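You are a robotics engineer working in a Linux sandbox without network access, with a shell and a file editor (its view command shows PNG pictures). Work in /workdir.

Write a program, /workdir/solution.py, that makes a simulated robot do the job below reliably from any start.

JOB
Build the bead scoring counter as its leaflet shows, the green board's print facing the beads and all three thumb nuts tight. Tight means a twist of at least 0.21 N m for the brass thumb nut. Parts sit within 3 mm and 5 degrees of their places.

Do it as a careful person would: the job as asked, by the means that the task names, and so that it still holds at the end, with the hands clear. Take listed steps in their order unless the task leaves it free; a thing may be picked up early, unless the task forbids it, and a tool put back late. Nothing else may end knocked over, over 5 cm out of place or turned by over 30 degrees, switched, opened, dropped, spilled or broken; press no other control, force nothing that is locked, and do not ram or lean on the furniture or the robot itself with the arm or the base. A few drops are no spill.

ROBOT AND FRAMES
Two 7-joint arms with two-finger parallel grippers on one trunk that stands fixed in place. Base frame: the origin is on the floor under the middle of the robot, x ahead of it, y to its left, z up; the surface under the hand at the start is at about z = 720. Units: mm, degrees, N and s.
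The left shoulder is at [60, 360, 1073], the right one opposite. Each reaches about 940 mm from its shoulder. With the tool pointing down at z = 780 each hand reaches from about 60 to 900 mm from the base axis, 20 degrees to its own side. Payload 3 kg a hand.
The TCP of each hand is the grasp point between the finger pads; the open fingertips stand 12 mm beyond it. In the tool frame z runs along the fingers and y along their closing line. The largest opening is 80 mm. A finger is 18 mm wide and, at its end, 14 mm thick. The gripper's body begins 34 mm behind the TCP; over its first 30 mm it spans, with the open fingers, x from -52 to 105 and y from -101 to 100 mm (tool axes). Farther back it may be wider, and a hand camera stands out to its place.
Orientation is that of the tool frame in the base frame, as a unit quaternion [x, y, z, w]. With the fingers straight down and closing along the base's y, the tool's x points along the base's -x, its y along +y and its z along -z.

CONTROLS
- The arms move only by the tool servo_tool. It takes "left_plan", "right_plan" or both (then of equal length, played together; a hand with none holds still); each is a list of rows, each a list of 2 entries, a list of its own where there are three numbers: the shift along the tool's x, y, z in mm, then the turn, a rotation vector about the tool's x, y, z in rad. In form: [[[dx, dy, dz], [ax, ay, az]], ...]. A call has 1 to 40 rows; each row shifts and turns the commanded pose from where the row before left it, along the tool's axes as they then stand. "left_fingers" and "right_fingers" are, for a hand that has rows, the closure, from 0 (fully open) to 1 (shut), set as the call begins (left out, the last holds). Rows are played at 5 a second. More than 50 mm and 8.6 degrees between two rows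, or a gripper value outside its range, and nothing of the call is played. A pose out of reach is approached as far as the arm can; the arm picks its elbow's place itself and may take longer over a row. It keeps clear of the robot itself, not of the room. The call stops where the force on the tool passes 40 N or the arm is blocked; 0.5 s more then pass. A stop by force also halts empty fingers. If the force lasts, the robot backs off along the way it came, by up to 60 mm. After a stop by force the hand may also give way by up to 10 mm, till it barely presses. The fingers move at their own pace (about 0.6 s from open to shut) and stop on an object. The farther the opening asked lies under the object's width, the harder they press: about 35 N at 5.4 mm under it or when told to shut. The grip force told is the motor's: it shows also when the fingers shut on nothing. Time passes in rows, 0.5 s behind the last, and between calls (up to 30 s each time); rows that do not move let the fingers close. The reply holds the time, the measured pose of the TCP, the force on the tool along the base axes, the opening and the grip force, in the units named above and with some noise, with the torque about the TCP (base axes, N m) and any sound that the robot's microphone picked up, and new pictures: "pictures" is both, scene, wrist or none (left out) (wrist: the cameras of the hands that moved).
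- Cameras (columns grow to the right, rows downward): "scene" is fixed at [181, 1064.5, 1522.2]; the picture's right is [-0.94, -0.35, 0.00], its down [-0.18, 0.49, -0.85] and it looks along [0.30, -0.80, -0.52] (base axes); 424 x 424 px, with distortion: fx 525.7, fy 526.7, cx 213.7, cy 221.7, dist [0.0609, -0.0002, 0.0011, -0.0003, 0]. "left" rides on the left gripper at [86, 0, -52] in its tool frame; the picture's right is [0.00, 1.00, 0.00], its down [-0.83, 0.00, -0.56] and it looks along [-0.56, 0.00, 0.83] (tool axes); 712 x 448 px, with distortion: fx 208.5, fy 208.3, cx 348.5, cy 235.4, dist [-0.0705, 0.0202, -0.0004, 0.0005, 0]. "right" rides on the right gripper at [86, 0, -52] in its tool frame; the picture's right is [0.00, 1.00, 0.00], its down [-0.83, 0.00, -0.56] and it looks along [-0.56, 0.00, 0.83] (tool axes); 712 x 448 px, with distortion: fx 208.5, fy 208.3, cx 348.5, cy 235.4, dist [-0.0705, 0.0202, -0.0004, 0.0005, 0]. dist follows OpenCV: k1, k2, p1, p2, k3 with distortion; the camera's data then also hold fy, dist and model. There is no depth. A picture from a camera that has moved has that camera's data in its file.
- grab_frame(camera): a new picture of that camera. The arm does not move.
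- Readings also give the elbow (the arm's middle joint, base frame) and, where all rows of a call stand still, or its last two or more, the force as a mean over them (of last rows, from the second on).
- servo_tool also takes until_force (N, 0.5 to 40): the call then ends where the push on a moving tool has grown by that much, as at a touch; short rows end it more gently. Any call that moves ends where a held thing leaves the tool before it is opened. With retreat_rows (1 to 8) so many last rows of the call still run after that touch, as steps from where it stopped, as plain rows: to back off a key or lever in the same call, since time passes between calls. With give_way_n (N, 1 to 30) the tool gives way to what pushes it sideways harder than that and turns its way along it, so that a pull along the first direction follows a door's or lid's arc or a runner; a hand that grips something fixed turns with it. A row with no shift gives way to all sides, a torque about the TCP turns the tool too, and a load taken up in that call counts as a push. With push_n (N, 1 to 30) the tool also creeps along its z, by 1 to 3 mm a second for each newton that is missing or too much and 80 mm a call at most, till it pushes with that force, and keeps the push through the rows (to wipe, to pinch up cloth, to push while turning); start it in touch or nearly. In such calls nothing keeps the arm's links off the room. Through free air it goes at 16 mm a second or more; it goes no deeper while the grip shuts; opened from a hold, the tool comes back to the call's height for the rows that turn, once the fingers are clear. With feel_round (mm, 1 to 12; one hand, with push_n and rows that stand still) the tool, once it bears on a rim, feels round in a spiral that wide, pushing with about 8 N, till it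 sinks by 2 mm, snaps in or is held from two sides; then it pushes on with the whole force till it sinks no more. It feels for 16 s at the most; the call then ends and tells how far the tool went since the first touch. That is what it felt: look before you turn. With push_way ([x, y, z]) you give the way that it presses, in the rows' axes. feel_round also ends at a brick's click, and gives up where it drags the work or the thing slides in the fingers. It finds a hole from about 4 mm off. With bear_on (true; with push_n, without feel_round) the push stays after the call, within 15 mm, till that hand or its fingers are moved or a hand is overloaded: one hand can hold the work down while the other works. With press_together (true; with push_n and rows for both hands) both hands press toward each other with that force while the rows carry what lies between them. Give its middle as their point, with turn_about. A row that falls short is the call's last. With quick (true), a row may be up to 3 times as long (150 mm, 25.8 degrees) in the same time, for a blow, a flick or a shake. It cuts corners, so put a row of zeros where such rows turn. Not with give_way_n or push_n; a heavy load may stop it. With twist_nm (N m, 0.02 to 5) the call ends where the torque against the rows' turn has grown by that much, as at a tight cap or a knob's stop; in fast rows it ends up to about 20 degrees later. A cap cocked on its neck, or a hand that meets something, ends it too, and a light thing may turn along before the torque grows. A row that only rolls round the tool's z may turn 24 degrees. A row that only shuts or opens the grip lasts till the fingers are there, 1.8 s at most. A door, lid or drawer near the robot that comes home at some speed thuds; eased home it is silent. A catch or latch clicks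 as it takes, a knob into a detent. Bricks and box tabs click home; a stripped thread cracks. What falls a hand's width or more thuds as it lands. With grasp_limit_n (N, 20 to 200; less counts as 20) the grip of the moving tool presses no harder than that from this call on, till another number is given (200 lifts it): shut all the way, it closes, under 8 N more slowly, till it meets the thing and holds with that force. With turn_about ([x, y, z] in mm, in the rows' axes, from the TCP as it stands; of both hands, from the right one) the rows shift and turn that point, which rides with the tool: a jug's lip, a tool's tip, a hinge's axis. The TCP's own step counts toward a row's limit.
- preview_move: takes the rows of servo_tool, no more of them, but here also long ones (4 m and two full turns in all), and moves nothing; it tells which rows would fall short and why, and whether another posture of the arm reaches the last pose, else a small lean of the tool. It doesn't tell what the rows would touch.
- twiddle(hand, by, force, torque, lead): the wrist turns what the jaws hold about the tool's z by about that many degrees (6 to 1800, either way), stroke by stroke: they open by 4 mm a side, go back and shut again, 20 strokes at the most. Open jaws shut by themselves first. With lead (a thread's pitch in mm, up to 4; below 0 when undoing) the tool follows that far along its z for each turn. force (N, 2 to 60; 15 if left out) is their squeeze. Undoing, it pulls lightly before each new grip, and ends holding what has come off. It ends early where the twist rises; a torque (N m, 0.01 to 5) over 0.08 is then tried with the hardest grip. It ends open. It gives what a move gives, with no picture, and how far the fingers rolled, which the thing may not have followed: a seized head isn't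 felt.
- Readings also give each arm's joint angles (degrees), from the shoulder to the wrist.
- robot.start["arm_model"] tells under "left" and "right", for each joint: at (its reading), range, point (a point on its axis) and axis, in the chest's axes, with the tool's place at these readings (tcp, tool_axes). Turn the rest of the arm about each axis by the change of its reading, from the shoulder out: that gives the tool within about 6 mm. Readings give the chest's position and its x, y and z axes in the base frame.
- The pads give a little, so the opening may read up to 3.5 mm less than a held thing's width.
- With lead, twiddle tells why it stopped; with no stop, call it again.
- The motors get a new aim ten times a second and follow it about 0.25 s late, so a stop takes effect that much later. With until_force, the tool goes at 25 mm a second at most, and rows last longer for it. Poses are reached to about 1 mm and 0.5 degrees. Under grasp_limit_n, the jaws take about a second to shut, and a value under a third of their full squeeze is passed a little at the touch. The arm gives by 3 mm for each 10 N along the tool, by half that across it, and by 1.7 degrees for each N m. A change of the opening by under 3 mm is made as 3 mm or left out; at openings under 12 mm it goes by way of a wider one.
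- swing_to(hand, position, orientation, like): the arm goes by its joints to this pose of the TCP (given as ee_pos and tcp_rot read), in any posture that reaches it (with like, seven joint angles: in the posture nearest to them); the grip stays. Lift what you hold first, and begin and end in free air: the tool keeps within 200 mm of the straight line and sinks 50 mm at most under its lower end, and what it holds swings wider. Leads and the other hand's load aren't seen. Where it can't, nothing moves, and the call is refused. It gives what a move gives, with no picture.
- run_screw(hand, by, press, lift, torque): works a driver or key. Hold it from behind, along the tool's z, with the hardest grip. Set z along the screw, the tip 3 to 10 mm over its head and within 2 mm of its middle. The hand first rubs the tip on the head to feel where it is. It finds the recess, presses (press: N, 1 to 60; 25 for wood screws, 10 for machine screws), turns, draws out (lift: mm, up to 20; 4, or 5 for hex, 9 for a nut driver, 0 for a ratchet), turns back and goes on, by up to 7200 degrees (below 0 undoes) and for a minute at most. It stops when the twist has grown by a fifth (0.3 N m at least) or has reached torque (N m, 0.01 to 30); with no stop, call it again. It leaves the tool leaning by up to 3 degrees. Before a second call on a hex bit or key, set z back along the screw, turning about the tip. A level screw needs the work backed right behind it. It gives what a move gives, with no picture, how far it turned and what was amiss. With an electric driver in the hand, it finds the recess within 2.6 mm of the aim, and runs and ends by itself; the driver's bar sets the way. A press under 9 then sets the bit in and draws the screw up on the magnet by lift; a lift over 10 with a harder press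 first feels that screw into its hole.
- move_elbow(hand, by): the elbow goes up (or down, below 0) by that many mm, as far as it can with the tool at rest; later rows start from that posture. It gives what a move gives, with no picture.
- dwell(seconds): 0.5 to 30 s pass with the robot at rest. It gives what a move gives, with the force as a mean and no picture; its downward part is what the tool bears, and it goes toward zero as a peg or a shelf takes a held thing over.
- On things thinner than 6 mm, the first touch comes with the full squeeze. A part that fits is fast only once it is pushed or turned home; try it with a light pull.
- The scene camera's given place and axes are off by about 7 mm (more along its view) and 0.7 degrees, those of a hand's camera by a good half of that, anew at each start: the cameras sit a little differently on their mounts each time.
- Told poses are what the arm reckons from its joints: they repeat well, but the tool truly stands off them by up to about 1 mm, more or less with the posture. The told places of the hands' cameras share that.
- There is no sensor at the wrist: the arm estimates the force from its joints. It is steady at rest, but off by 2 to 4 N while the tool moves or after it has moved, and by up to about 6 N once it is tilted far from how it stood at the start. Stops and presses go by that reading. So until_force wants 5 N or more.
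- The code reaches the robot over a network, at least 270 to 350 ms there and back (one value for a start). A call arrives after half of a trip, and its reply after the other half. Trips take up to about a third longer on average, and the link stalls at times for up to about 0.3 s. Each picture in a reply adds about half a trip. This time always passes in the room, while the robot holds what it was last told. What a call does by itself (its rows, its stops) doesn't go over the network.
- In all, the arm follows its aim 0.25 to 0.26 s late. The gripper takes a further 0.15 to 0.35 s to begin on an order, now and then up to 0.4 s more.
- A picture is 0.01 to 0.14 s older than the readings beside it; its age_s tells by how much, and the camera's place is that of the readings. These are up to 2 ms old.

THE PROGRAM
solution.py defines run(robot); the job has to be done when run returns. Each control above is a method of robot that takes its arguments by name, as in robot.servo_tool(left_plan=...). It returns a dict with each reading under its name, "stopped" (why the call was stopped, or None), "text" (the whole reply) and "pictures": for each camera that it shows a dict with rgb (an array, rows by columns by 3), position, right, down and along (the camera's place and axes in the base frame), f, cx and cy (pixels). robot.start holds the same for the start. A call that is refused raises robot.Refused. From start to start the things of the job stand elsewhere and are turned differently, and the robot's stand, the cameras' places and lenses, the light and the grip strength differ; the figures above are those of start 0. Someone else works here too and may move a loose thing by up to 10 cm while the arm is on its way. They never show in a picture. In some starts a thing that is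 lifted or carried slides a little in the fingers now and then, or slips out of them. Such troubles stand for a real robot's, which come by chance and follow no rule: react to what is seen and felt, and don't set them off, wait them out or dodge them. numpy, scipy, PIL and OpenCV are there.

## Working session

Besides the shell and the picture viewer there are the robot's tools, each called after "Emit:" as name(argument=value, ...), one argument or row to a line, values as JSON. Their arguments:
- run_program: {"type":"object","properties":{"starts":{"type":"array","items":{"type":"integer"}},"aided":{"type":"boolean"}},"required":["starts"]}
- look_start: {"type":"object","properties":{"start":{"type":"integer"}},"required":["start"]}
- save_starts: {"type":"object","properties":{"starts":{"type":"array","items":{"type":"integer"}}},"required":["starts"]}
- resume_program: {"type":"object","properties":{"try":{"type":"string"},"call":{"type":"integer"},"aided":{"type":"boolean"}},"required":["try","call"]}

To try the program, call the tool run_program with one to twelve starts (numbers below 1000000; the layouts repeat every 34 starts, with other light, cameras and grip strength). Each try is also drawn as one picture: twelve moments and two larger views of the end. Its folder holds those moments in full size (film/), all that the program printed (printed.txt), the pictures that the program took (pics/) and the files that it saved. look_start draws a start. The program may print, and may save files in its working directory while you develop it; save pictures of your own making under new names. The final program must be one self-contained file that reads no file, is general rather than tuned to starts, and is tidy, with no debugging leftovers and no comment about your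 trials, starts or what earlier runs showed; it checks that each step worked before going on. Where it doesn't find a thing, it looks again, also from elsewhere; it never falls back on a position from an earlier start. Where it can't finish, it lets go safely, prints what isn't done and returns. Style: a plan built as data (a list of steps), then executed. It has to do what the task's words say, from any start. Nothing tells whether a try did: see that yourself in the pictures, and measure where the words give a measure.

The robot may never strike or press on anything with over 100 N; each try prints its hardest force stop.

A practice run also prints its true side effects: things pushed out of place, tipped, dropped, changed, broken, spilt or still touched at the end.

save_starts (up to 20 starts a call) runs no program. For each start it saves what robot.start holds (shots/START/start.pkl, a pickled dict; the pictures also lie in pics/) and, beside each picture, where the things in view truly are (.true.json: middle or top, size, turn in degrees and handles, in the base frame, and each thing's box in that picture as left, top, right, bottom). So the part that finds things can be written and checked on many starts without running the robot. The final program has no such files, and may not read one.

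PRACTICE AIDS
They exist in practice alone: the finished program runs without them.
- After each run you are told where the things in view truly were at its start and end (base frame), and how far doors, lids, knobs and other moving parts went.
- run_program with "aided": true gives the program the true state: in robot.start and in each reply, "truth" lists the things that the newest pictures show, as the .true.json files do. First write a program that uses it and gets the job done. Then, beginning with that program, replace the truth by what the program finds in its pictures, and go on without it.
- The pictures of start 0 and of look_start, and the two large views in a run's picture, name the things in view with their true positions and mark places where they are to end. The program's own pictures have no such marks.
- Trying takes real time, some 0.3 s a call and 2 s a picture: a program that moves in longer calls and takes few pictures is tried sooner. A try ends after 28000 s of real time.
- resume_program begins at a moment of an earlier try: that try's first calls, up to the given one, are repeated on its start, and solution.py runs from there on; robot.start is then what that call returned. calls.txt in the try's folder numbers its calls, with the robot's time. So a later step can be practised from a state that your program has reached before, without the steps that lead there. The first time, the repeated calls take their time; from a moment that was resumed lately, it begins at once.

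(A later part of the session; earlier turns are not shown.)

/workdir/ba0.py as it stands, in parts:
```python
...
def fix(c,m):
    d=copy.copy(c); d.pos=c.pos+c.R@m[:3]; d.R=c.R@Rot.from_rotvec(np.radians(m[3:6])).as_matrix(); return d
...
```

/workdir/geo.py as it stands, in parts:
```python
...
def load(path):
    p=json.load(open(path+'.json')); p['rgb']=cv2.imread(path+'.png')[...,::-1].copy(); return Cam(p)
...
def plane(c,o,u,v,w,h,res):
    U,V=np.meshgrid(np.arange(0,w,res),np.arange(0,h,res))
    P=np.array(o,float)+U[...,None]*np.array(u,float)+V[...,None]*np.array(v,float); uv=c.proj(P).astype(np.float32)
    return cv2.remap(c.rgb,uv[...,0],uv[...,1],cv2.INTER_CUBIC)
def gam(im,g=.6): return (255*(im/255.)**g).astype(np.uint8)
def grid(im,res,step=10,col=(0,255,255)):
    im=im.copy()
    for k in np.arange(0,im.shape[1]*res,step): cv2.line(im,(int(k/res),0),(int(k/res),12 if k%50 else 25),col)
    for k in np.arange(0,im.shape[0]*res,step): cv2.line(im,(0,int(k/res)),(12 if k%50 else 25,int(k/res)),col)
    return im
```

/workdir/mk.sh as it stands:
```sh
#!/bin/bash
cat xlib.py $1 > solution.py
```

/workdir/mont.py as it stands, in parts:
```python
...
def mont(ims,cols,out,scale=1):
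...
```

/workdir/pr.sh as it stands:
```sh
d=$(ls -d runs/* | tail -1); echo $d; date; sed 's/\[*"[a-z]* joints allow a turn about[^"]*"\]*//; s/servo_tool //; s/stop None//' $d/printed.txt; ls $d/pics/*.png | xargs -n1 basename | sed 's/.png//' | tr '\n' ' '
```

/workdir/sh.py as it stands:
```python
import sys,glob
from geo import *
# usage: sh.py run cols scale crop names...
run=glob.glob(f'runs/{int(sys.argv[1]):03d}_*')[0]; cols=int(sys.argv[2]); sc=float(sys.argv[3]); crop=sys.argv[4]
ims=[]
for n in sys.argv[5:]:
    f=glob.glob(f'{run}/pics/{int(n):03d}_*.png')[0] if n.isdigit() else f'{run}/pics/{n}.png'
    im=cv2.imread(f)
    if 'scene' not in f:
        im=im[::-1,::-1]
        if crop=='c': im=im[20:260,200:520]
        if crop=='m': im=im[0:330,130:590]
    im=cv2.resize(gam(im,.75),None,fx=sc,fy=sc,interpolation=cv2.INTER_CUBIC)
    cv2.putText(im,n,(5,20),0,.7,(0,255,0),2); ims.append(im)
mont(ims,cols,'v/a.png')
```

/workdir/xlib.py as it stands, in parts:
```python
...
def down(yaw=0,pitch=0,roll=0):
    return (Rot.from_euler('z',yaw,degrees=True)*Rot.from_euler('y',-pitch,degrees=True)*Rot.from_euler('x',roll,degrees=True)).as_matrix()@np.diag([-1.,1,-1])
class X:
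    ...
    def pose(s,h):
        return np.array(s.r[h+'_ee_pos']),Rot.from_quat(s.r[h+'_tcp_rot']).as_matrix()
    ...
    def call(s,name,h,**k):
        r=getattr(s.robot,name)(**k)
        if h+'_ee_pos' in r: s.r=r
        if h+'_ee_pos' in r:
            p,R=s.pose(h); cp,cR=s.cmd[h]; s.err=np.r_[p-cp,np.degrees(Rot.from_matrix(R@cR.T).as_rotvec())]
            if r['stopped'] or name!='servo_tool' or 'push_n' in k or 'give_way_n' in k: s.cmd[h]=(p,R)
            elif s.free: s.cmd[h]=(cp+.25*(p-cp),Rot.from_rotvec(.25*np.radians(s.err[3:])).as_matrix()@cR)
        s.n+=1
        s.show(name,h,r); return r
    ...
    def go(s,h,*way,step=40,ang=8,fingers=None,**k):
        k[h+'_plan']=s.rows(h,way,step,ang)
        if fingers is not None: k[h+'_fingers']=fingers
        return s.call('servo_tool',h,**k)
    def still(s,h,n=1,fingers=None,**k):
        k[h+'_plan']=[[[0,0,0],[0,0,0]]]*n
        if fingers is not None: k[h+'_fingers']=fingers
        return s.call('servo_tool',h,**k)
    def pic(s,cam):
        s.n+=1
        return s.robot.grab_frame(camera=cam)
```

Emit:
run_program(
  starts=[0],
)

```text
start 0: the program ran to its end; ended at 40 s after 21 calls; force stops 0; side effects: sc bar is still touched; picture: runs/006_start0/film.png
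truly, at the start (base frame, mm): white score bead middle [602.0, 223.0, 730.0], turned 18.0 degrees; white score bead middle [438.0, 64.0, 730.0], turned -150.0 degrees; white score bead middle [780.0, 88.0, 730.0], turned -118.0 degrees; white score bead middle [750.0, 1.0, 730.0], turned -81.0 degrees; black score bead middle [548.0, 147.0, 730.0], turned -44.0 degrees; yellow score bead middle [571.0, -113.0, 730.0], turned 28.0 degrees; yellow score bead middle [722.0, -75.0, 730.0], turned -163.0 degrees; yellow score bead middle [485.0, 161.0, 730.0], turned -172.0 degrees; yellow score bead middle [668.0, 239.0, 730.0], turned 15.0 degrees; black score bead middle [539.0, -8.0, 730.0], turned 22.0 degrees; red score bead middle [858.0, 298.0, 730.0], turned -164.0 degrees; red score bead middle [777.0, 193.0, 730.0], turned -141.0 degrees; red score bead middle [448.0, -163.0, 730.0], turned -84.0 degrees; red score bead middle [668.0, 162.0, 730.0], turned 43.0 degrees; black score bead middle [785.0, 317.0, 730.0], turned 65.0 degrees; green back board middle [773.0, -231.0, 803.0], turned -89.0 degrees
truly, at the end (base frame, mm): white score bead middle [602.0, 223.0, 730.0], turned 18.0 degrees; white score bead middle [438.0, 64.0, 730.0], turned -150.0 degrees; white score bead middle [780.0, 88.0, 730.0], turned -118.0 degrees; white score bead middle [750.0, 1.0, 730.0], turned -81.0 degrees; black score bead middle [548.0, 147.0, 730.0], turned -44.0 degrees; yellow score bead middle [571.0, -113.0, 730.0], turned 28.0 degrees; yellow score bead middle [722.0, -75.0, 730.0], turned -163.0 degrees; yellow score bead middle [485.0, 161.0, 730.0], turned -172.0 degrees; yellow score bead middle [668.0, 239.0, 730.0], turned 15.0 degrees; black score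 bead middle [539.0, -8.0, 730.0], turned 22.0 degrees; red score bead middle [858.0, 298.0, 730.0], turned -164.0 degrees; red score bead middle [777.0, 193.0, 730.0], turned -141.0 degrees; red score bead middle [448.0, -163.0, 730.0], turned -84.0 degrees; red score bead middle [668.0, 162.0, 730.0], turned 43.0 degrees; black score bead middle [785.0, 317.0, 730.0], turned 65.0 degrees; green back board middle [770.0, -232.0, 803.0], turned -89.0 degrees
1 servo_tool l t 4.1 [674.0, 130.9, 790.5] e [ 0.   0.9  0.5  0.1 -0.1 -0. ] F [-0.9, -0.1, 1.8] T [-0.06, 0.15, -0.03] gap 80.0 0.1 ["left joints allow a turn about the tool's z of: [170.0, -220.0]"]
3 servo_tool l t 9.2 [431.0, 120.1, 860.4] e [ 1.   0.1  0.4 -0.   0.  -0.1] F [-1.4, 0.6, 0.6] T [0.2, 0.13, 0.03] gap 80.0 0.0 ["left joints allow a turn about the tool's z of: [40.0, -300.0]"]
4 servo_tool r t 13.6 [666.3, -211.1, 789.5] e [-0.5 -0.1 -0.5 -0.2  0.1  0.2] F [-0.4, 2.0, -1.4] T [-0.17, -0.09, 0.11] gap 80.0 0.1 ["right joints allow a turn about the tool's z of: [230.0, -170.0]"]
6 servo_tool r t 17.3 [666.6, -211.0, 733.3] e [-0.2  0.  -0.2 -0.2  0.1  0.2] F [0.2, -0.1, 1.3] T [0.02, -0.01, 0.08] gap 80.0 0.0 ["right joints allow a turn about the tool's z of: [230.0, -170.0]"]
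8 servo_tool r t 19.7 [666.6, -211.1, 733.4] e [-0.1 -0.1 -0.1 -0.1 -0.   0.1] F [0.2, 0.0, 0.6] T [0.05, -0.03, 0.05] gap 57.9 35.3 ["right joints allow a turn about the tool's z of: [230.0, -170.0]"]
10 servo_tool r t 24.1 [540.0, -20.2, 1000.2] e [ 0.  -0.2  0.2  0.1  0.2 -0.1] F [0.1, 0.3, -3.2] T [-0.12, -0.39, -0.18] gap 57.9 35.7 ["right joints allow a turn about the tool's z of: [140.0, -180.0]"]
12 servo_tool l t 26.8 [470.6, 40.2, 901.0] e [ 0.6  0.2  1.   0.3  0.1 -0.1] F [-0.1, 1.3, -0.3] T [0.12, 0.22, -0.19] gap 80.0 0.0 ["left joints allow a turn about the tool's z of: [120.0, -280.0]"]
14 servo_tool l t 29.5 [479.4, 250.0, 899.6] e [-0.6  0.  -0.4 -0.1  0.2 -0.2] F [-1.7, -0.2, -0.8] T [0.07, 0.03, -0.03] gap 80.0 0.1 ["left joints allow a turn about the tool's z of: [220.0, -220.0]"]
15 servo_tool r t 31.4 [650.8, 11.8, 936.4] e [ 0.1 -0.2  1.4  0.3 -0.2 -0. ] F [-0.1, -0.8, -0.9] T [0.03, 0.06, -0.03] gap 57.9 35.1 ["right joints allow a turn about the tool's z of: [180.0, -180.0]"]
18 servo_tool r t 37.5 [651.0, 11.5, 898.4] e [ 0.3 -0.5  2.4  0.  -0.2 -0.1] F [0.6, -0.8, 0.3] T [-0.06, 0.07, -0.03] gap 57.9 35.1 ["right joints allow a turn about the tool's z of: [200.0, -180.0]", "stopped in row 20 (right hand): the force on the tool changed by as much as was asked; the commanded pose now lies on the row's line, as far along as the tool got"]
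21 servo_tool r t 40.0 [651.0, 11.5, 898.4] e [0. 0. 0. 0. 0. 0.] F [0.2, -1.4, 1.1] T [-0.1, 0.1, -0.07] gap 57.9 34.9 ["right joints allow a turn about the tool's z of: [200.0, -180.0]"]
```

```bash
cd /workdir; ./pr.sh
```

```text
runs/006_start0
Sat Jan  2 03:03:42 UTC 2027
1 l t 4.1 [674.0, 130.9, 790.5] e [ 0.   0.9  0.5  0.1 -0.1 -0. ] F [-0.9, -0.1, 1.8] T [-0.06, 0.15, -0.03] gap 80.0 0.1 
3 l t 9.2 [431.0, 120.1, 860.4] e [ 1.   0.1  0.4 -0.   0.  -0.1] F [-1.4, 0.6, 0.6] T [0.2, 0.13, 0.03] gap 80.0 0.0 
4 r t 13.6 [666.3, -211.1, 789.5] e [-0.5 -0.1 -0.5 -0.2  0.1  0.2] F [-0.4, 2.0, -1.4] T [-0.17, -0.09, 0.11] gap 80.0 0.1 
6 r t 17.3 [666.6, -211.0, 733.3] e [-0.2  0.  -0.2 -0.2  0.1  0.2] F [0.2, -0.1, 1.3] T [0.02, -0.01, 0.08] gap 80.0 0.0 
8 r t 19.7 [666.6, -211.1, 733.4] e [-0.1 -0.1 -0.1 -0.1 -0.   0.1] F [0.2, 0.0, 0.6] T [0.05, -0.03, 0.05] gap 57.9 35.3 
10 r t 24.1 [540.0, -20.2, 1000.2] e [ 0.  -0.2  0.2  0.1  0.2 -0.1] F [0.1, 0.3, -3.2] T [-0.12, -0.39, -0.18] gap 57.9 35.7 
12 l t 26.8 [470.6, 40.2, 901.0] e [ 0.6  0.2  1.   0.3  0.1 -0.1] F [-0.1, 1.3, -0.3] T [0.12, 0.22, -0.19] gap 80.0 0.0 
14 l t 29.5 [479.4, 250.0, 899.6] e [-0.6  0.  -0.4 -0.1  0.2 -0.2] F [-1.7, -0.2, -0.8] T [0.07, 0.03, -0.03] gap 80.0 0.1 
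15 r t 31.4 [650.8, 11.8, 936.4] e [ 0.1 -0.2  1.4  0.3 -0.2 -0. ] F [-0.1, -0.8, -0.9] T [0.03, 0.06, -0.03] gap 57.9 35.1 
18 r t 37.5 [651.0, 11.5, 898.4] e [ 0.3 -0.5  2.4  0.  -0.2 -0.1] F [0.6, -0.8, 0.3] T [-0.06, 0.07, -0.03] gap 57.9 35.1 , "stopped in row 20 (right hand): the force on the tool changed by as much as was asked; the commanded pose now lies on the row's line, as far along as the tool got"]
21 r t 40.0 [651.0, 11.5, 898.4] e [0. 0. 0. 0. 0. 0.] F [0.2, -1.4, 1.1] T [-0.1, 0.1, -0.07] gap 57.9 34.9 
000_left 000_right 000_scene 002_left 006_right 009_right 011_right 014_left 016_left 020_right 021_left 024_right 025_left 
```

```bash
cd /workdir; python3 sh.py 6 3 1.4 m 2 9 14 16 20 24
```

```text
(no output)
```

View /workdir/v/a.png

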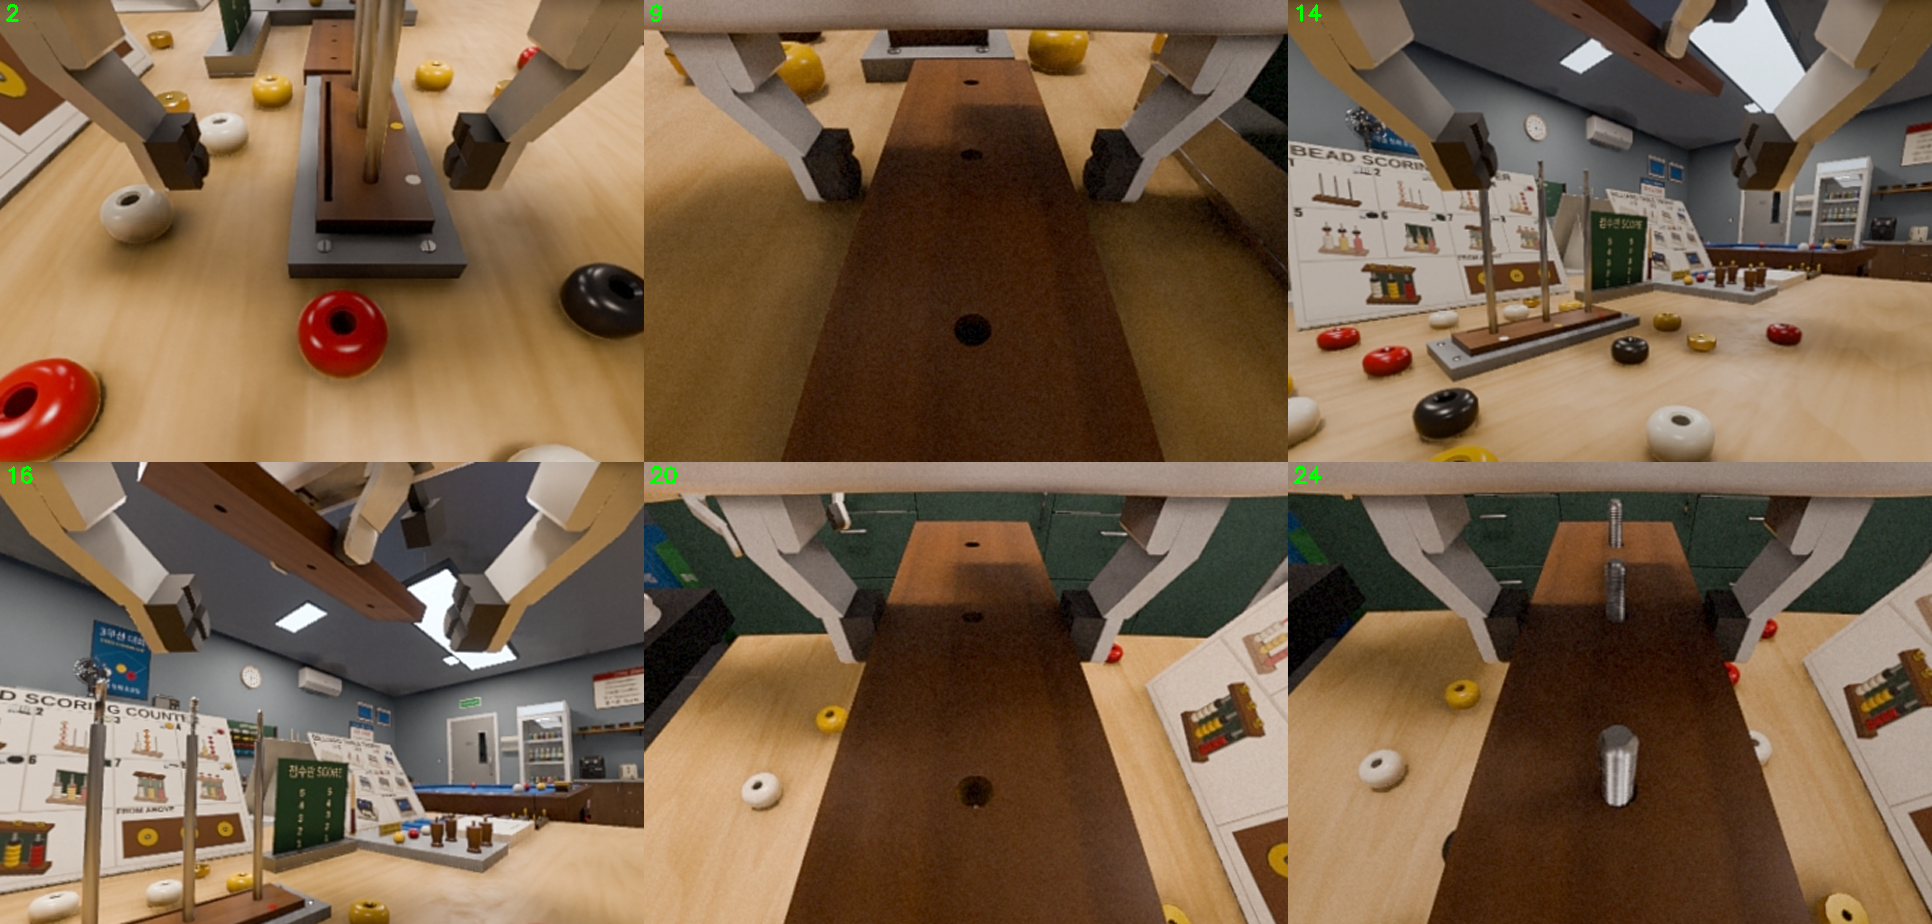

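```bash
cd /workdir; python3 -c "
from ba0 import *
m=np.load('m0r.npy')
C=lambda n:fix(load(f'runs/003_start0/pics/{n:03d}_right'),m)
ims=[grid(gam(plane(C(n),[530,-50,z],[0,-1,0],[-1,0,0],60,60,.125)),.125)[...,::-1] for z in (730,731) for n in (0,25,27,30)]
mont(ims,4,'v/a.png')
"

```

```text
(no output)
```

View /workdir/v/a.png

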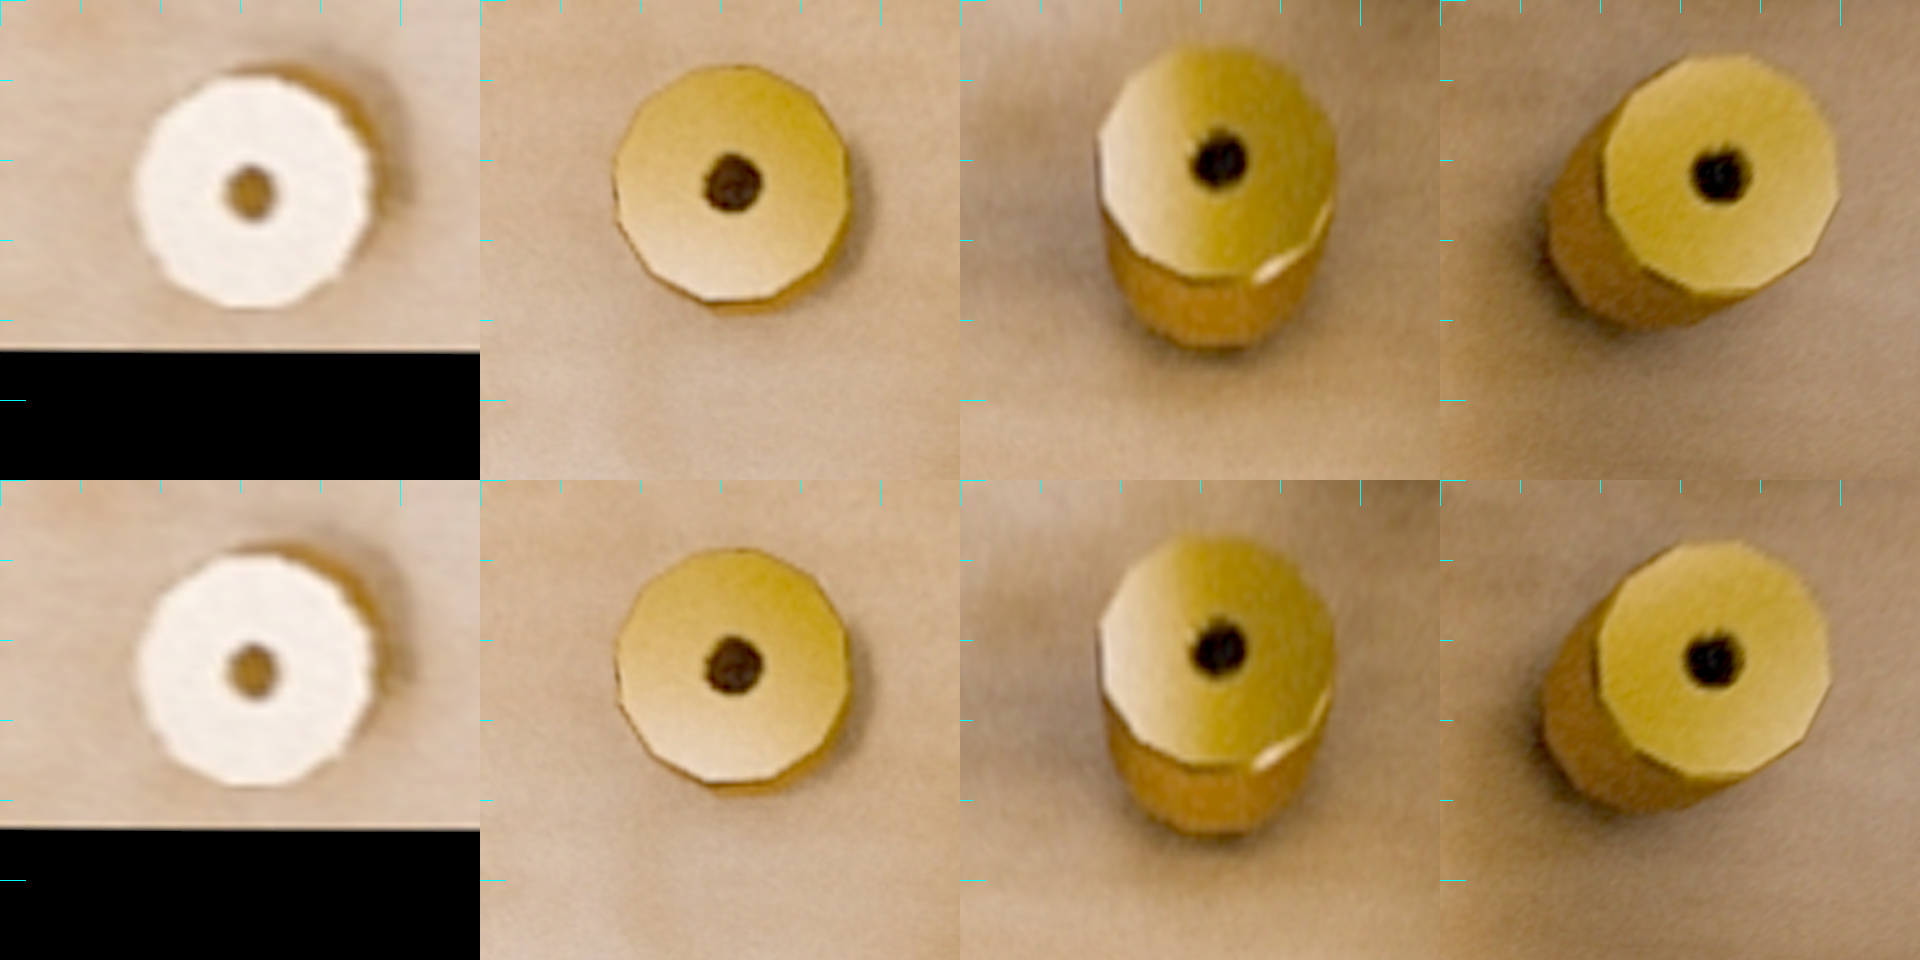

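```bash
cd /workdir; cat > e5.py <<'E'
def run(robot):
    x=X(robot); h='right'
    x.still(h,3,fingers=0)
    x.go(h,([650.7,12,960],down(90.2)),([506,-81.7,960],down(0)),([506,-81.7,780],down(0)),fingers=0)
    x.go(h,([506,-81.7,733.5],down(0)),step=10,fingers=.4);x.pic(h)
    x.still(h,fingers=1,grasp_limit_n=200);x.pic(h)
    x.go(h,([506,-81.7,960],down(0)),([650.7,12,960],down(100)),([650.7,12,936],down(100)));x.pic(h)
    x.free=False
    x.go(h,([650.7,12,920],down(100)),step=1.5,until_force=5);x.pic(h)
    x.still(h,3)
    x.still(h,3,push_n=6,feel_round=2);x.pic(h)
    x.call('servo_tool',h,right_plan=[[[0,0,0],[0,0,np.radians(15)]]]*12,push_n=5,twist_nm=.15);x.pic(h)
    x.still(h,3)
    for k in range(2):
        x.call('twiddle',h,hand=h,by=720,force=20,torque=.3,lead=.8);x.pic(h)
E
./mk.sh e5.py
```

```text
(no output)
```

Emit:
resume_program(
  try="006_start0",
  call=21,
  aided=true,
)

```text
start 0: the program ran to its end; ended at 201 s after 20 calls; force stops 0; side effects: none; picture: runs/007_start0/film.png
truly, at the start (base frame, mm): white score bead middle [602.0, 223.0, 730.0], turned 18.0 degrees; white score bead middle [438.0, 64.0, 730.0], turned -150.0 degrees; white score bead middle [780.0, 88.0, 730.0], turned -118.0 degrees; white score bead middle [750.0, 1.0, 730.0], turned -81.0 degrees; black score bead middle [548.0, 147.0, 730.0], turned -44.0 degrees; yellow score bead middle [571.0, -113.0, 730.0], turned 28.0 degrees; yellow score bead middle [722.0, -75.0, 730.0], turned -163.0 degrees; yellow score bead middle [485.0, 161.0, 730.0], turned -172.0 degrees; yellow score bead middle [668.0, 239.0, 730.0], turned 15.0 degrees; black score bead middle [539.0, -8.0, 730.0], turned 22.0 degrees; red score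 bead middle [858.0, 298.0, 730.0], turned -164.0 degrees; red score bead middle [777.0, 193.0, 730.0], turned -141.0 degrees; red score bead middle [448.0, -163.0, 730.0], turned -84.0 degrees; red score bead middle [668.0, 162.0, 730.0], turned 43.0 degrees; black score bead middle [785.0, 317.0, 730.0], turned 65.0 degrees; green back board middle [773.0, -231.0, 803.0], turned -89.0 degrees
truly, at the end (base frame, mm): white score bead middle [602.0, 223.0, 730.0], turned 18.0 degrees; white score bead middle [438.0, 64.0, 730.0], turned -150.0 degrees; white score bead middle [780.0, 88.0, 730.0], turned -118.0 degrees; white score bead middle [750.0, 1.0, 730.0], turned -81.0 degrees; black score bead middle [548.0, 147.0, 730.0], turned -44.0 degrees; yellow score bead middle [571.0, -113.0, 730.0], turned 28.0 degrees; yellow score bead middle [722.0, -75.0, 730.0], turned -163.0 degrees; yellow score bead middle [485.0, 161.0, 730.0], turned -172.0 degrees; yellow score bead middle [668.0, 239.0, 730.0], turned 15.0 degrees; black score bead middle [539.0, -8.0, 730.0], turned 22.0 degrees; red score bead middle [858.0, 298.0, 730.0], turned -164.0 degrees; red score bead middle [777.0, 193.0, 730.0], turned -141.0 degrees; red score bead middle [448.0, -163.0, 730.0], turned -84.0 degrees; red score bead middle [668.0, 162.0, 730.0], turned 43.0 degrees; black score bead middle [785.0, 317.0, 730.0], turned 65.0 degrees; green back board middle [770.0, -232.0, 803.0], turned -89.0 degrees
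1 servo_tool r t 41.8 [651.1, 11.3, 898.4] e [0. 0. 0. 0. 0. 0.] F [0.6, -1.0, 0.4] T [-0.03, 0.13, -0.02] gap 79.9 0.0 ["right joints allow a turn about the tool's z of: [200.0, -180.0]"]
2 servo_tool r t 46.5 [505.7, -81.8, 780.1] e [-0.3 -0.1  0.1 -0.   0.2  0. ] F [-1.6, 1.8, 0.7] T [-0.12, -0.38, 0.14] gap 79.9 0.1 ["right joints allow a turn about the tool's z of: [130.0, -280.0]"]
3 servo_tool r t 48.5 [505.5, -81.0, 734.1] e [-0.5  0.7  0.6 -0.   0.1  0. ] F [-0.4, -0.7, -1.1] T [0.24, -0.15, 0.12] gap 47.9 0.0 ["right joints allow a turn about the tool's z of: [130.0, -280.0]"]
5 servo_tool r t 50.4 [505.3, -81.2, 733.8] e [-0.6  0.3  0.1 -0.   0.1  0. ] F [-0.4, -0.8, -1.2] T [0.25, -0.13, 0.12] gap 28.5 35.3 ["right joints allow a turn about the tool's z of: [130.0, -280.0]"]
7 servo_tool r t 55.8 [650.1, 13.0, 936.2] e [-0.6  1.   0.2 -0.1 -0.1 -0.3] F [-0.7, 0.9, -1.7] T [-0.19, -0.32, 0.03] gap 28.5 35.7 ["right joints allow a turn about the tool's z of: [190.0, -170.0]"]
9 servo_tool r t 59.3 [649.9, 12.0, 918.8] e [-0.8  0.  -1.2 -0.1 -0.1  0.1] F [-1.0, 0.0, -2.8] T [-0.12, -0.14, 0.16] gap 28.1 34.7 ["right joints allow a turn about the tool's z of: [190.0, -170.0]"]
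11 servo_tool r t 61.2 [650.0, 12.0, 918.8] e [-0.7  0.  -1.2 -0.1 -0.1  0.1] F [-1.1, 0.2, -4.2] T [-0.11, -0.13, 0.2] gap 28.1 35.4 ["right joints allow a turn about the tool's z of: [190.0, -170.0]"]
12 servo_tool r t 78.7 [650.7, 12.0, 918.7] e [ 0.   0.  -1.3  0.1 -0.1  0.1] F [0.0, -2.2, 3.1] T [-0.1, 0.11, 0.05] gap 28.1 35.3 ["right joints allow a turn about the tool's z of: [210.0, -170.0]", 'the right tool went since the first touch: [0.2, -0.2, -0.1]']
14 servo_tool r t 82.9 [650.7, 12.5, 918.4] e [  0.    0.5  -0.3  -0.3  -0.  179.7] F [-0.4, -2.4, 4.0] T [-0.06, 0.07, 0.01] gap 28.1 34.7 ["right joints allow a turn about the tool's z of: [30.0, -350.0]"]
16 servo_tool r t 84.9 [650.7, 12.4, 918.4] e [ 0.  -0.1  0.  -0.   0.   0.2] F [-0.4, -2.4, 4.0] T [-0.08, 0.04, 0.04] gap 28.1 34.6 ["right joints allow a turn about the tool's z of: [30.0, -350.0]"]
17 twiddle r t 136.7 [650.5, 11.3, 917.8] e [-0.2 -1.2 -0.6  0.2 -0.8 -0.7] F [-1.8, 1.0, -0.3] T [-0.11, -0.29, 0.18] gap 44.3 0.1 ['fingers rolled: 720.0', 'strokes: 5']
19 twiddle r t 199.7 [650.7, 11.8, 917.3] e [  0.2   0.5  -0.5  -3.9  -0.9 179.6] F [-0.3, 1.4, -0.6] T [-0.14, 0.07, -0.01] gap 44.3 0.0 ['fingers rolled: 720.0', 'strokes: 6']
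```

```bash
cd /workdir; ./pr.sh
```

```text
runs/007_start0
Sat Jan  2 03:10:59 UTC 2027
1 r t 41.8 [651.1, 11.3, 898.4] e [0. 0. 0. 0. 0. 0.] F [0.6, -1.0, 0.4] T [-0.03, 0.13, -0.02] gap 79.9 0.0 
2 r t 46.5 [505.7, -81.8, 780.1] e [-0.3 -0.1  0.1 -0.   0.2  0. ] F [-1.6, 1.8, 0.7] T [-0.12, -0.38, 0.14] gap 79.9 0.1 
3 r t 48.5 [505.5, -81.0, 734.1] e [-0.5  0.7  0.6 -0.   0.1  0. ] F [-0.4, -0.7, -1.1] T [0.24, -0.15, 0.12] gap 47.9 0.0 
5 r t 50.4 [505.3, -81.2, 733.8] e [-0.6  0.3  0.1 -0.   0.1  0. ] F [-0.4, -0.8, -1.2] T [0.25, -0.13, 0.12] gap 28.5 35.3 
7 r t 55.8 [650.1, 13.0, 936.2] e [-0.6  1.   0.2 -0.1 -0.1 -0.3] F [-0.7, 0.9, -1.7] T [-0.19, -0.32, 0.03] gap 28.5 35.7 
9 r t 59.3 [649.9, 12.0, 918.8] e [-0.8  0.  -1.2 -0.1 -0.1  0.1] F [-1.0, 0.0, -2.8] T [-0.12, -0.14, 0.16] gap 28.1 34.7 
11 r t 61.2 [650.0, 12.0, 918.8] e [-0.7  0.  -1.2 -0.1 -0.1  0.1] F [-1.1, 0.2, -4.2] T [-0.11, -0.13, 0.2] gap 28.1 35.4 
12 r t 78.7 [650.7, 12.0, 918.7] e [ 0.   0.  -1.3  0.1 -0.1  0.1] F [0.0, -2.2, 3.1] T [-0.1, 0.11, 0.05] gap 28.1 35.3 , 'the right tool went since the first touch: [0.2, -0.2, -0.1]']
14 r t 82.9 [650.7, 12.5, 918.4] e [  0.    0.5  -0.3  -0.3  -0.  179.7] F [-0.4, -2.4, 4.0] T [-0.06, 0.07, 0.01] gap 28.1 34.7 
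16 r t 84.9 [650.7, 12.4, 918.4] e [ 0.  -0.1  0.  -0.   0.   0.2] F [-0.4, -2.4, 4.0] T [-0.08, 0.04, 0.04] gap 28.1 34.6 
17 twiddle r t 136.7 [650.5, 11.3, 917.8] e [-0.2 -1.2 -0.6  0.2 -0.8 -0.7] F [-1.8, 1.0, -0.3] T [-0.11, -0.29, 0.18] gap 44.3 0.1 ['fingers rolled: 720.0', 'strokes: 5']
19 twiddle r t 199.7 [650.7, 11.8, 917.3] e [  0.2   0.5  -0.5  -3.9  -0.9 179.6] F [-0.3, 1.4, -0.6] T [-0.14, 0.07, -0.01] gap 44.3 0.0 ['fingers rolled: 720.0', 'strokes: 6']
032_right 034_right 037_right 039_right 044_right 046_right 051_right 054_right 
```

```bash
cd /workdir; python3 sh.py 7 4 1.5 c 32 34 37 39 44 46 51 54
```

```text
(no output)
```

View /workdir/v/a.png

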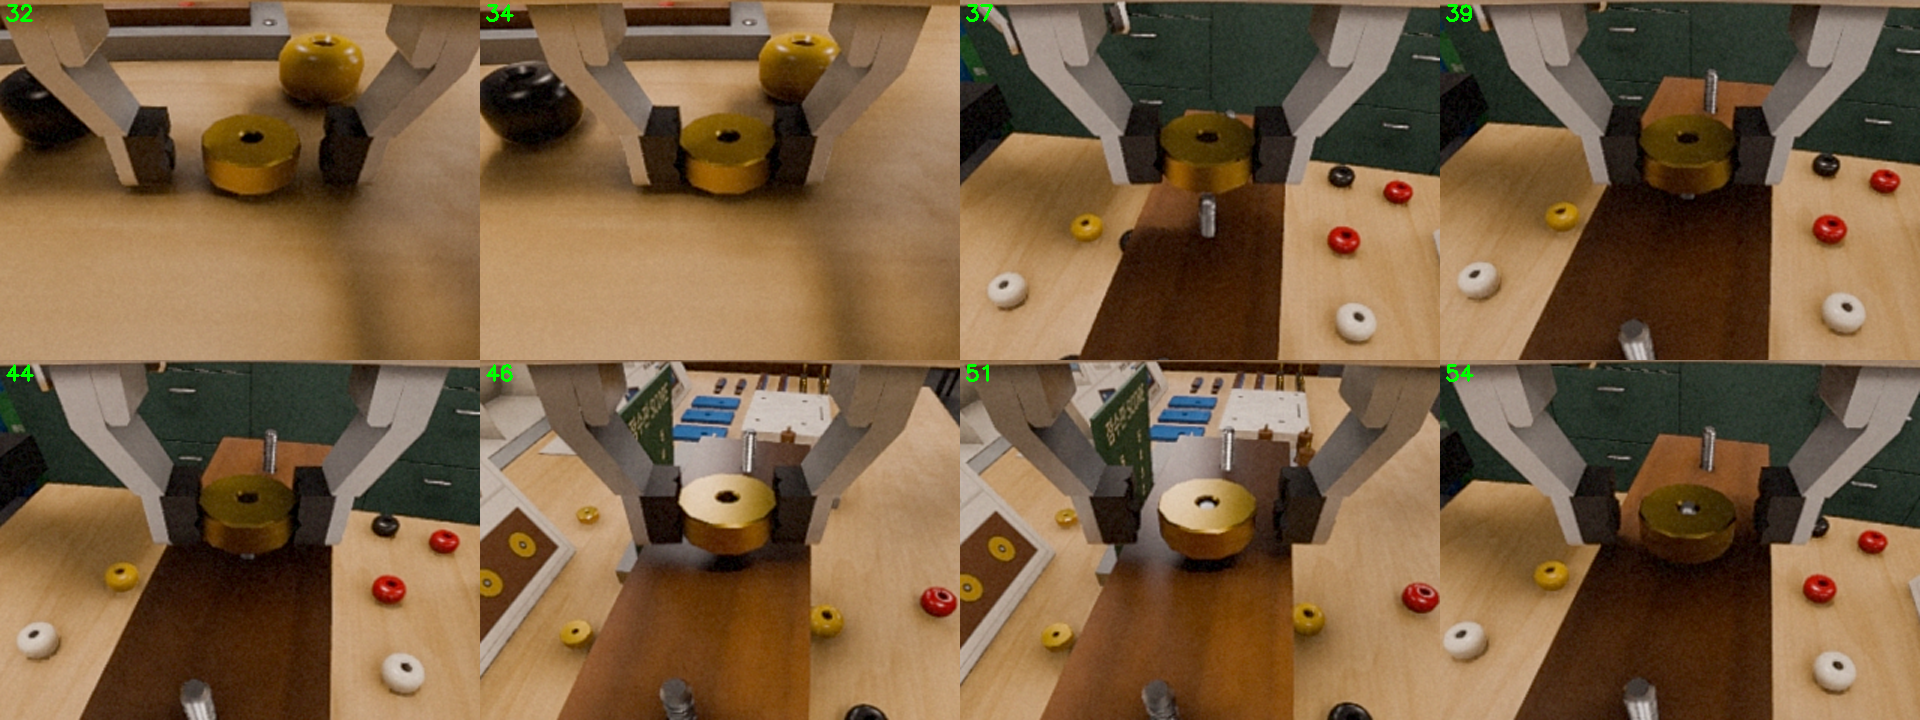

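```bash
cd /workdir; cat > e6.py <<'E'
def run(robot):
    x=X(robot); h='right'
    x.free=False
    x.go(h,([650.7,12,914],down(240)),ang=8)
    for k in range(9):
        x.still(h,1,fingers=1,grasp_limit_n=200)
        r=x.call('servo_tool',h,right_plan=[[[0,0,.8*20/360],[0,0,np.radians(20)]]]*15,twist_nm=.2,pictures='wrist')
        x.cmd[h]=(x.cmd[h][0]-[0,0,.667],down(-60))
        if r['stopped']: break
        x.still(h,1,fingers=.5)
        x.call('servo_tool',h,right_plan=[[[0,0,0],[0,0,-np.radians(20)]]]*15)
        x.cmd[h]=(x.cmd[h][0],down(240))
    x.still(h,3)
    x.still(h,1,fingers=.5)
    x.still(h,3)
    x.call('twiddle',h,hand=h,by=180,force=20,torque=.35,lead=.8);x.pic(h)
E
sed -i 's/elif s.free:/elif s.free and not r["stopped"]:/' xlib.py
./mk.sh e6.py
```

```text
(no output)
```

Emit:
resume_program(
  try="007_start0",
  call=40,
  aided=true,
)

```text
start 0: the program ran to its end; ended at 241 s after 12 calls; force stops 0; side effects: none; picture: runs/008_start0/film.png
truly, at the start (base frame, mm): white score bead middle [602.0, 223.0, 730.0], turned 18.0 degrees; white score bead middle [438.0, 64.0, 730.0], turned -150.0 degrees; white score bead middle [780.0, 88.0, 730.0], turned -118.0 degrees; white score bead middle [750.0, 1.0, 730.0], turned -81.0 degrees; black score bead middle [548.0, 147.0, 730.0], turned -44.0 degrees; yellow score bead middle [571.0, -113.0, 730.0], turned 28.0 degrees; yellow score bead middle [722.0, -75.0, 730.0], turned -163.0 degrees; yellow score bead middle [485.0, 161.0, 730.0], turned -172.0 degrees; yellow score bead middle [668.0, 239.0, 730.0], turned 15.0 degrees; black score bead middle [539.0, -8.0, 730.0], turned 22.0 degrees; red score bead middle [858.0, 298.0, 730.0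], turned -164.0 degrees; red score bead middle [777.0, 193.0, 730.0], turned -141.0 degrees; red score bead middle [448.0, -163.0, 730.0], turned -84.0 degrees; red score bead middle [668.0, 162.0, 730.0], turned 43.0 degrees; black score bead middle [785.0, 317.0, 730.0], turned 65.0 degrees; green back board middle [773.0, -231.0, 803.0], turned -89.0 degrees
truly, at the end (base frame, mm): white score bead middle [602.0, 223.0, 730.0], turned 18.0 degrees; white score bead middle [438.0, 64.0, 730.0], turned -150.0 degrees; white score bead middle [780.0, 88.0, 730.0], turned -118.0 degrees; white score bead middle [750.0, 1.0, 730.0], turned -81.0 degrees; black score bead middle [548.0, 147.0, 730.0], turned -44.0 degrees; yellow score bead middle [571.0, -113.0, 730.0], turned 28.0 degrees; yellow score bead middle [722.0, -75.0, 730.0], turned -163.0 degrees; yellow score bead middle [485.0, 161.0, 730.0], turned -172.0 degrees; yellow score bead middle [668.0, 239.0, 730.0], turned 15.0 degrees; black score bead middle [539.0, -8.0, 730.0], turned 22.0 degrees; red score bead middle [858.0, 298.0, 730.0], turned -164.0 degrees; red score bead middle [777.0, 193.0, 730.0], turned -141.0 degrees; red score bead middle [448.0, -163.0, 730.0], turned -84.0 degrees; red score bead middle [668.0, 162.0, 730.0], turned 43.0 degrees; black score bead middle [785.0, 317.0, 730.0], turned 65.0 degrees; green back board middle [770.0, -232.0, 803.0], turned -89.0 degrees
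1 servo_tool r t 204.1 [651.2, 11.8, 913.4] e [ 0.5 -0.2 -0.6  0.1  0.2 -0.1] F [-1.7, 0.8, -1.4] T [-0.06, -0.14, 0.07] gap 44.3 0.0 ["right joints allow a turn about the tool's z of: [350.0, -30.0]"]
2 servo_tool r t 206.0 [651.1, 11.9, 913.4] e [ 0.4 -0.1 -0.6  0.1  0.2 -0.3] F [-1.8, 0.7, -1.4] T [-0.03, -0.14, 0.08] gap 28.4 34.9 ["right joints allow a turn about the tool's z of: [350.0, -30.0]"]
3 servo_tool r t 209.9 [651.2, 11.6, 912.9] e [ 0.5 -0.4 -1.1  0.2 -0.1 59.7] F [-1.8, -0.2, 0.7] T [0.12, -0.28, -0.04] gap 28.2 34.2 ["right joints allow a turn about the tool's z of: [50.0, -330.0]"]
4 servo_tool r t 211.5 [651.5, 11.6, 912.9] e [ 0.8 -0.4 -0.4  0.1  0.5 -0.3] F [-0.3, -0.3, 0.0] T [0.11, -0.14, 0.06] gap 40.1 0.1 ["right joints allow a turn about the tool's z of: [50.0, -330.0]"]
5 servo_tool r t 215.4 [651.6, 11.9, 913.5] e [  0.9  -0.1   0.2   0.    0.  -59.6] F [-0.4, 0.4, -1.0] T [-0.06, -0.19, -0.09] gap 40.1 0.1 ["right joints allow a turn about the tool's z of: [350.0, -30.0]"]
6 servo_tool r t 216.8 [650.8, 11.4, 912.9] e [ 0.1 -0.6 -0.4  0.1  0.1 -0.1] F [0.2, -0.4, 0.0] T [-0.04, 0.17, 0.0] gap 29.0 35.2 ["right joints allow a turn about the tool's z of: [350.0, -30.0]"]
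7 servo_tool r t 221.6 [651.1, 11.6, 912.7] e [  0.4  -0.4  -0.6   0.2   0.1 129.5] F [-0.2, -0.7, 0.4] T [0.16, -0.04, 0.19] gap 28.6 35.4 ["right joints allow a turn about the tool's z of: [120.0, -260.0]", 'stopped in row 12 (right hand): the torque grew by the amount asked; the commanded pose is now the measured one']
8 servo_tool r t 223.2 [651.1, 11.6, 912.7] e [ 0.   0.   0.7  0.1  0.1 69.5] F [-0.3, -0.7, -0.1] T [0.09, -0.06, 0.13] gap 28.6 35.1 ["right joints allow a turn about the tool's z of: [120.0, -260.0]"]
9 servo_tool r t 224.5 [651.1, 11.6, 912.7] e [ 0.   0.   0.7  0.1  0.1 69.4] F [0.1, -0.5, -0.2] T [0.13, -0.03, 0.11] gap 39.6 0.1 ["right joints allow a turn about the tool's z of: [120.0, -260.0]"]
10 servo_tool r t 225.9 [651.1, 11.6, 912.7] e [ 0.   0.   0.7  0.1  0.1 69.5] F [0.1, -0.5, -0.2] T [0.13, -0.03, 0.11] gap 39.6 0.1 ["right joints allow a turn about the tool's z of: [120.0, -260.0]"]
11 twiddle r t 240.1 [651.1, 11.5, 912.7] e [ 0.  -0.1  0.7  0.1  0.1 44.4] F [-0.9, 1.5, -0.7] T [-0.1, -0.07, 0.12] gap 44.3 0.1 ['fingers rolled: 11.0', 'strokes: 2', 'stopped: the twist at the wrist rose to the torque asked for']
```

```bash
cd /workdir; tail -4 runs/007_start0/calls.txt; ./pr.sh | tail -1
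```

```text
38 136.7 s twiddle
39 137.0 s grab_frame
40 199.7 s twiddle
41 200.0 s grab_frame
058_right 063_right 070_right 
```

```bash
cd /workdir; tail -4 runs/008_start0/calls.txt; cat > e7.py <<'E'
def run(robot):
    x=X(robot); h='right'
    x.free=False
    p,R=x.pose(h)
    x.go(h,(p+[0,0,-1.5],R))
    x.still(h,3,fingers=1,grasp_limit_n=200,pictures='wrist')
    def yaw(): 
        R=x.pose(h)[1]; return np.degrees(np.arctan2(-R[1,0],-R[0,0]))
    for k in range(22):
        r=robot.servo_tool(right_plan=[[[0,0,0],[0,0,np.radians(1 if k<10 else 2)]]]*1+[[[0,0,0],[0,0,0]]]*3); x.r=r
        print(k,round(yaw(),1),r['right_wrist_torque'],r['right_force'],r['right_finger_gap'],r['stopped'],r['text'].split('\n')[-3][:5],[l for l in r['text'].split('\n') if 'sound' in l])
    x.pic(h)
E
./mk.sh e7.py
```

```text
49 224.5 s servo_tool
50 225.9 s servo_tool
51 240.1 s twiddle
52 240.4 s grab_frame
```

Emit:
resume_program(
  try="008_start0",
  call=50,
  aided=true,
)

```text
start 0: the program ran to its end; ended at 266 s after 25 calls; force stops 0; side effects: sc nut is still touched; picture: runs/009_start0/film.png
truly, at the start (base frame, mm): white score bead middle [602.0, 223.0, 730.0], turned 18.0 degrees; white score bead middle [438.0, 64.0, 730.0], turned -150.0 degrees; white score bead middle [780.0, 88.0, 730.0], turned -118.0 degrees; white score bead middle [750.0, 1.0, 730.0], turned -81.0 degrees; black score bead middle [548.0, 147.0, 730.0], turned -44.0 degrees; yellow score bead middle [571.0, -113.0, 730.0], turned 28.0 degrees; yellow score bead middle [722.0, -75.0, 730.0], turned -163.0 degrees; yellow score bead middle [485.0, 161.0, 730.0], turned -172.0 degrees; yellow score bead middle [668.0, 239.0, 730.0], turned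 15.0 degrees; black score bead middle [539.0, -8.0, 730.0], turned 22.0 degrees; red score bead middle [858.0, 298.0, 730.0], turned -164.0 degrees; red score bead middle [777.0, 193.0, 730.0], turned -141.0 degrees; red score bead middle [448.0, -163.0, 730.0], turned -84.0 degrees; red score bead middle [668.0, 162.0, 730.0], turned 43.0 degrees; black score bead middle [785.0, 317.0, 730.0], turned 65.0 degrees; green back board middle [773.0, -231.0, 803.0], turned -89.0 degrees
truly, at the end (base frame, mm): white score bead middle [602.0, 223.0, 730.0], turned 18.0 degrees; white score bead middle [438.0, 64.0, 730.0], turned -150.0 degrees; white score bead middle [780.0, 88.0, 730.0], turned -118.0 degrees; white score bead middle [750.0, 1.0, 730.0], turned -81.0 degrees; black score bead middle [548.0, 147.0, 730.0], turned -44.0 degrees; yellow score bead middle [571.0, -113.0, 730.0], turned 28.0 degrees; yellow score bead middle [722.0, -75.0, 730.0], turned -163.0 degrees; yellow score bead middle [485.0, 161.0, 730.0], turned -172.0 degrees; yellow score bead middle [668.0, 239.0, 730.0], turned 15.0 degrees; black score bead middle [539.0, -8.0, 730.0], turned 22.0 degrees; red score bead middle [858.0, 298.0, 730.0], turned -164.0 degrees; red score bead middle [777.0, 193.0, 730.0], turned -141.0 degrees; red score bead middle [448.0, -163.0, 730.0], turned -84.0 degrees; red score bead middle [668.0, 162.0, 730.0], turned 43.0 degrees; black score bead middle [785.0, 317.0, 730.0], turned 65.0 degrees; green back board middle [770.0, -232.0, 803.0], turned -89.0 degrees
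1 servo_tool r t 227.0 [651.4, 11.6, 911.5] e [ 0.2  0.1  0.2 -0.  -0.  -0.1] F [-0.2, 0.0, 0.3] T [0.02, -0.07, 0.08] gap 39.6 0.2 ["right joints allow a turn about the tool's z of: [120.0, -260.0]"]
2 servo_tool r t 228.9 [651.4, 11.5, 911.5] e [ 0.2  0.   0.2 -0.  -0.  -0.1] F [0.0, -0.2, 0.4] T [-0.07, -0.08, 0.16] gap 28.7 34.8 ["right joints allow a turn about the tool's z of: [120.0, -260.0]"]
0 8.3 [-0.07, -0.15, 0.04] [-1.0, -0.1, -0.2] 28.6 None right []
1 7.1 [-0.09, -0.14, 0.0] [-1.1, -0.1, -0.1] 28.5 None right []
2 6.2 [-0.07, -0.11, 0.1] [-1.4, 0.4, -0.6] 28.3 None right []
3 5.2 [0.0, -0.27, 0.05] [-1.2, -0.6, 0.7] 28.2 None right []
4 4.6 [0.08, -0.24, 0.07] [-1.4, -1.3, 0.5] 28.2 None right []
5 3.3 [0.24, -0.19, 0.14] [-1.1, -0.5, 0.0] 28.2 None right []
6 2.5 [0.06, -0.27, 0.17] [-1.3, 0.0, -1.2] 28.2 None right []
7 1.5 [-0.02, -0.14, 0.18] [0.2, -0.5, -1.4] 28.2 None right []
8 0.6 [0.08, -0.07, -0.04] [0.4, -0.6, -1.5] 28.2 None right []
9 -0.3 [0.13, -0.02, 0.04] [-0.7, -1.9, -0.1] 28.2 None right []
10 -2.5 [0.24, -0.13, 0.12] [-0.8, -1.4, 0.4] 28.2 None right []
11 -4.5 [-0.07, -0.01, 0.0] [-1.3, -1.0, -0.2] 28.2 None right []
12 -6.4 [0.12, -0.17, 0.29] [-1.1, -0.1, -0.9] 28.2 None right []
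13 -8.4 [-0.1, -0.21, 0.19] [-1.6, 0.1, -0.1] 28.2 None right []
14 -10.3 [0.02, -0.14, 0.28] [-1.9, -0.5, 0.4] 28.2 None right []
15 -12.3 [-0.17, -0.07, 0.06] [-1.0, -0.2, 1.0] 28.2 None right []
16 -14.3 [0.13, -0.13, 0.08] [-0.4, -1.9, 0.1] 28.2 None right []
17 -16.1 [-0.02, -0.01, 0.13] [0.0, -1.0, 0.9] 28.2 None right []
18 -18.1 [0.19, -0.22, 0.34] [-1.1, -0.3, -0.2] 28.2 None right []
19 -20.1 [0.15, -0.27, 0.48] [-1.6, -0.6, -0.4] 28.2 None right []
20 -22.1 [-0.07, -0.34, 0.52] [-0.3, -0.2, 0.7] 28.2 None right []
21 -23.9 [-0.24, -0.31, 0.35] [-1.4, 0.5, -1.3] 28.2 None right []
```

```bash
cd /workdir; tail -2 runs/009_start0/calls.txt; cat > e8.py <<'E'
def run(robot):
    x=X(robot); h='right'
    x.free=False
    x.still(h,1,fingers=.4)
    p,R=x.pose(h)
    x.go(h,(p,down(-24+150)))
    x.still(h,3,fingers=1,grasp_limit_n=200,pictures='wrist')
    def yaw(): 
        R=x.pose(h)[1]; return np.degrees(np.arctan2(-R[1,0],-R[0,0]))
    for k in range(40):
        r=robot.servo_tool(right_plan=[[[0,0,0],[0,0,np.radians(2 if k<10 else 4)]]]*1+[[[0,0,0],[0,0,0]]]*1); x.r=r
        print(k,round(yaw(),1),r['right_wrist_torque'][2],r['right_finger_gap'],r['stopped'],[l for l in r['text'].split('\n') if not l.startswith(('left','right','chest','time_s'))])
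    x.pic(h)
E
./mk.sh e8.py
```

```text
74 265.3 s servo_tool
75 265.6 s grab_frame
```

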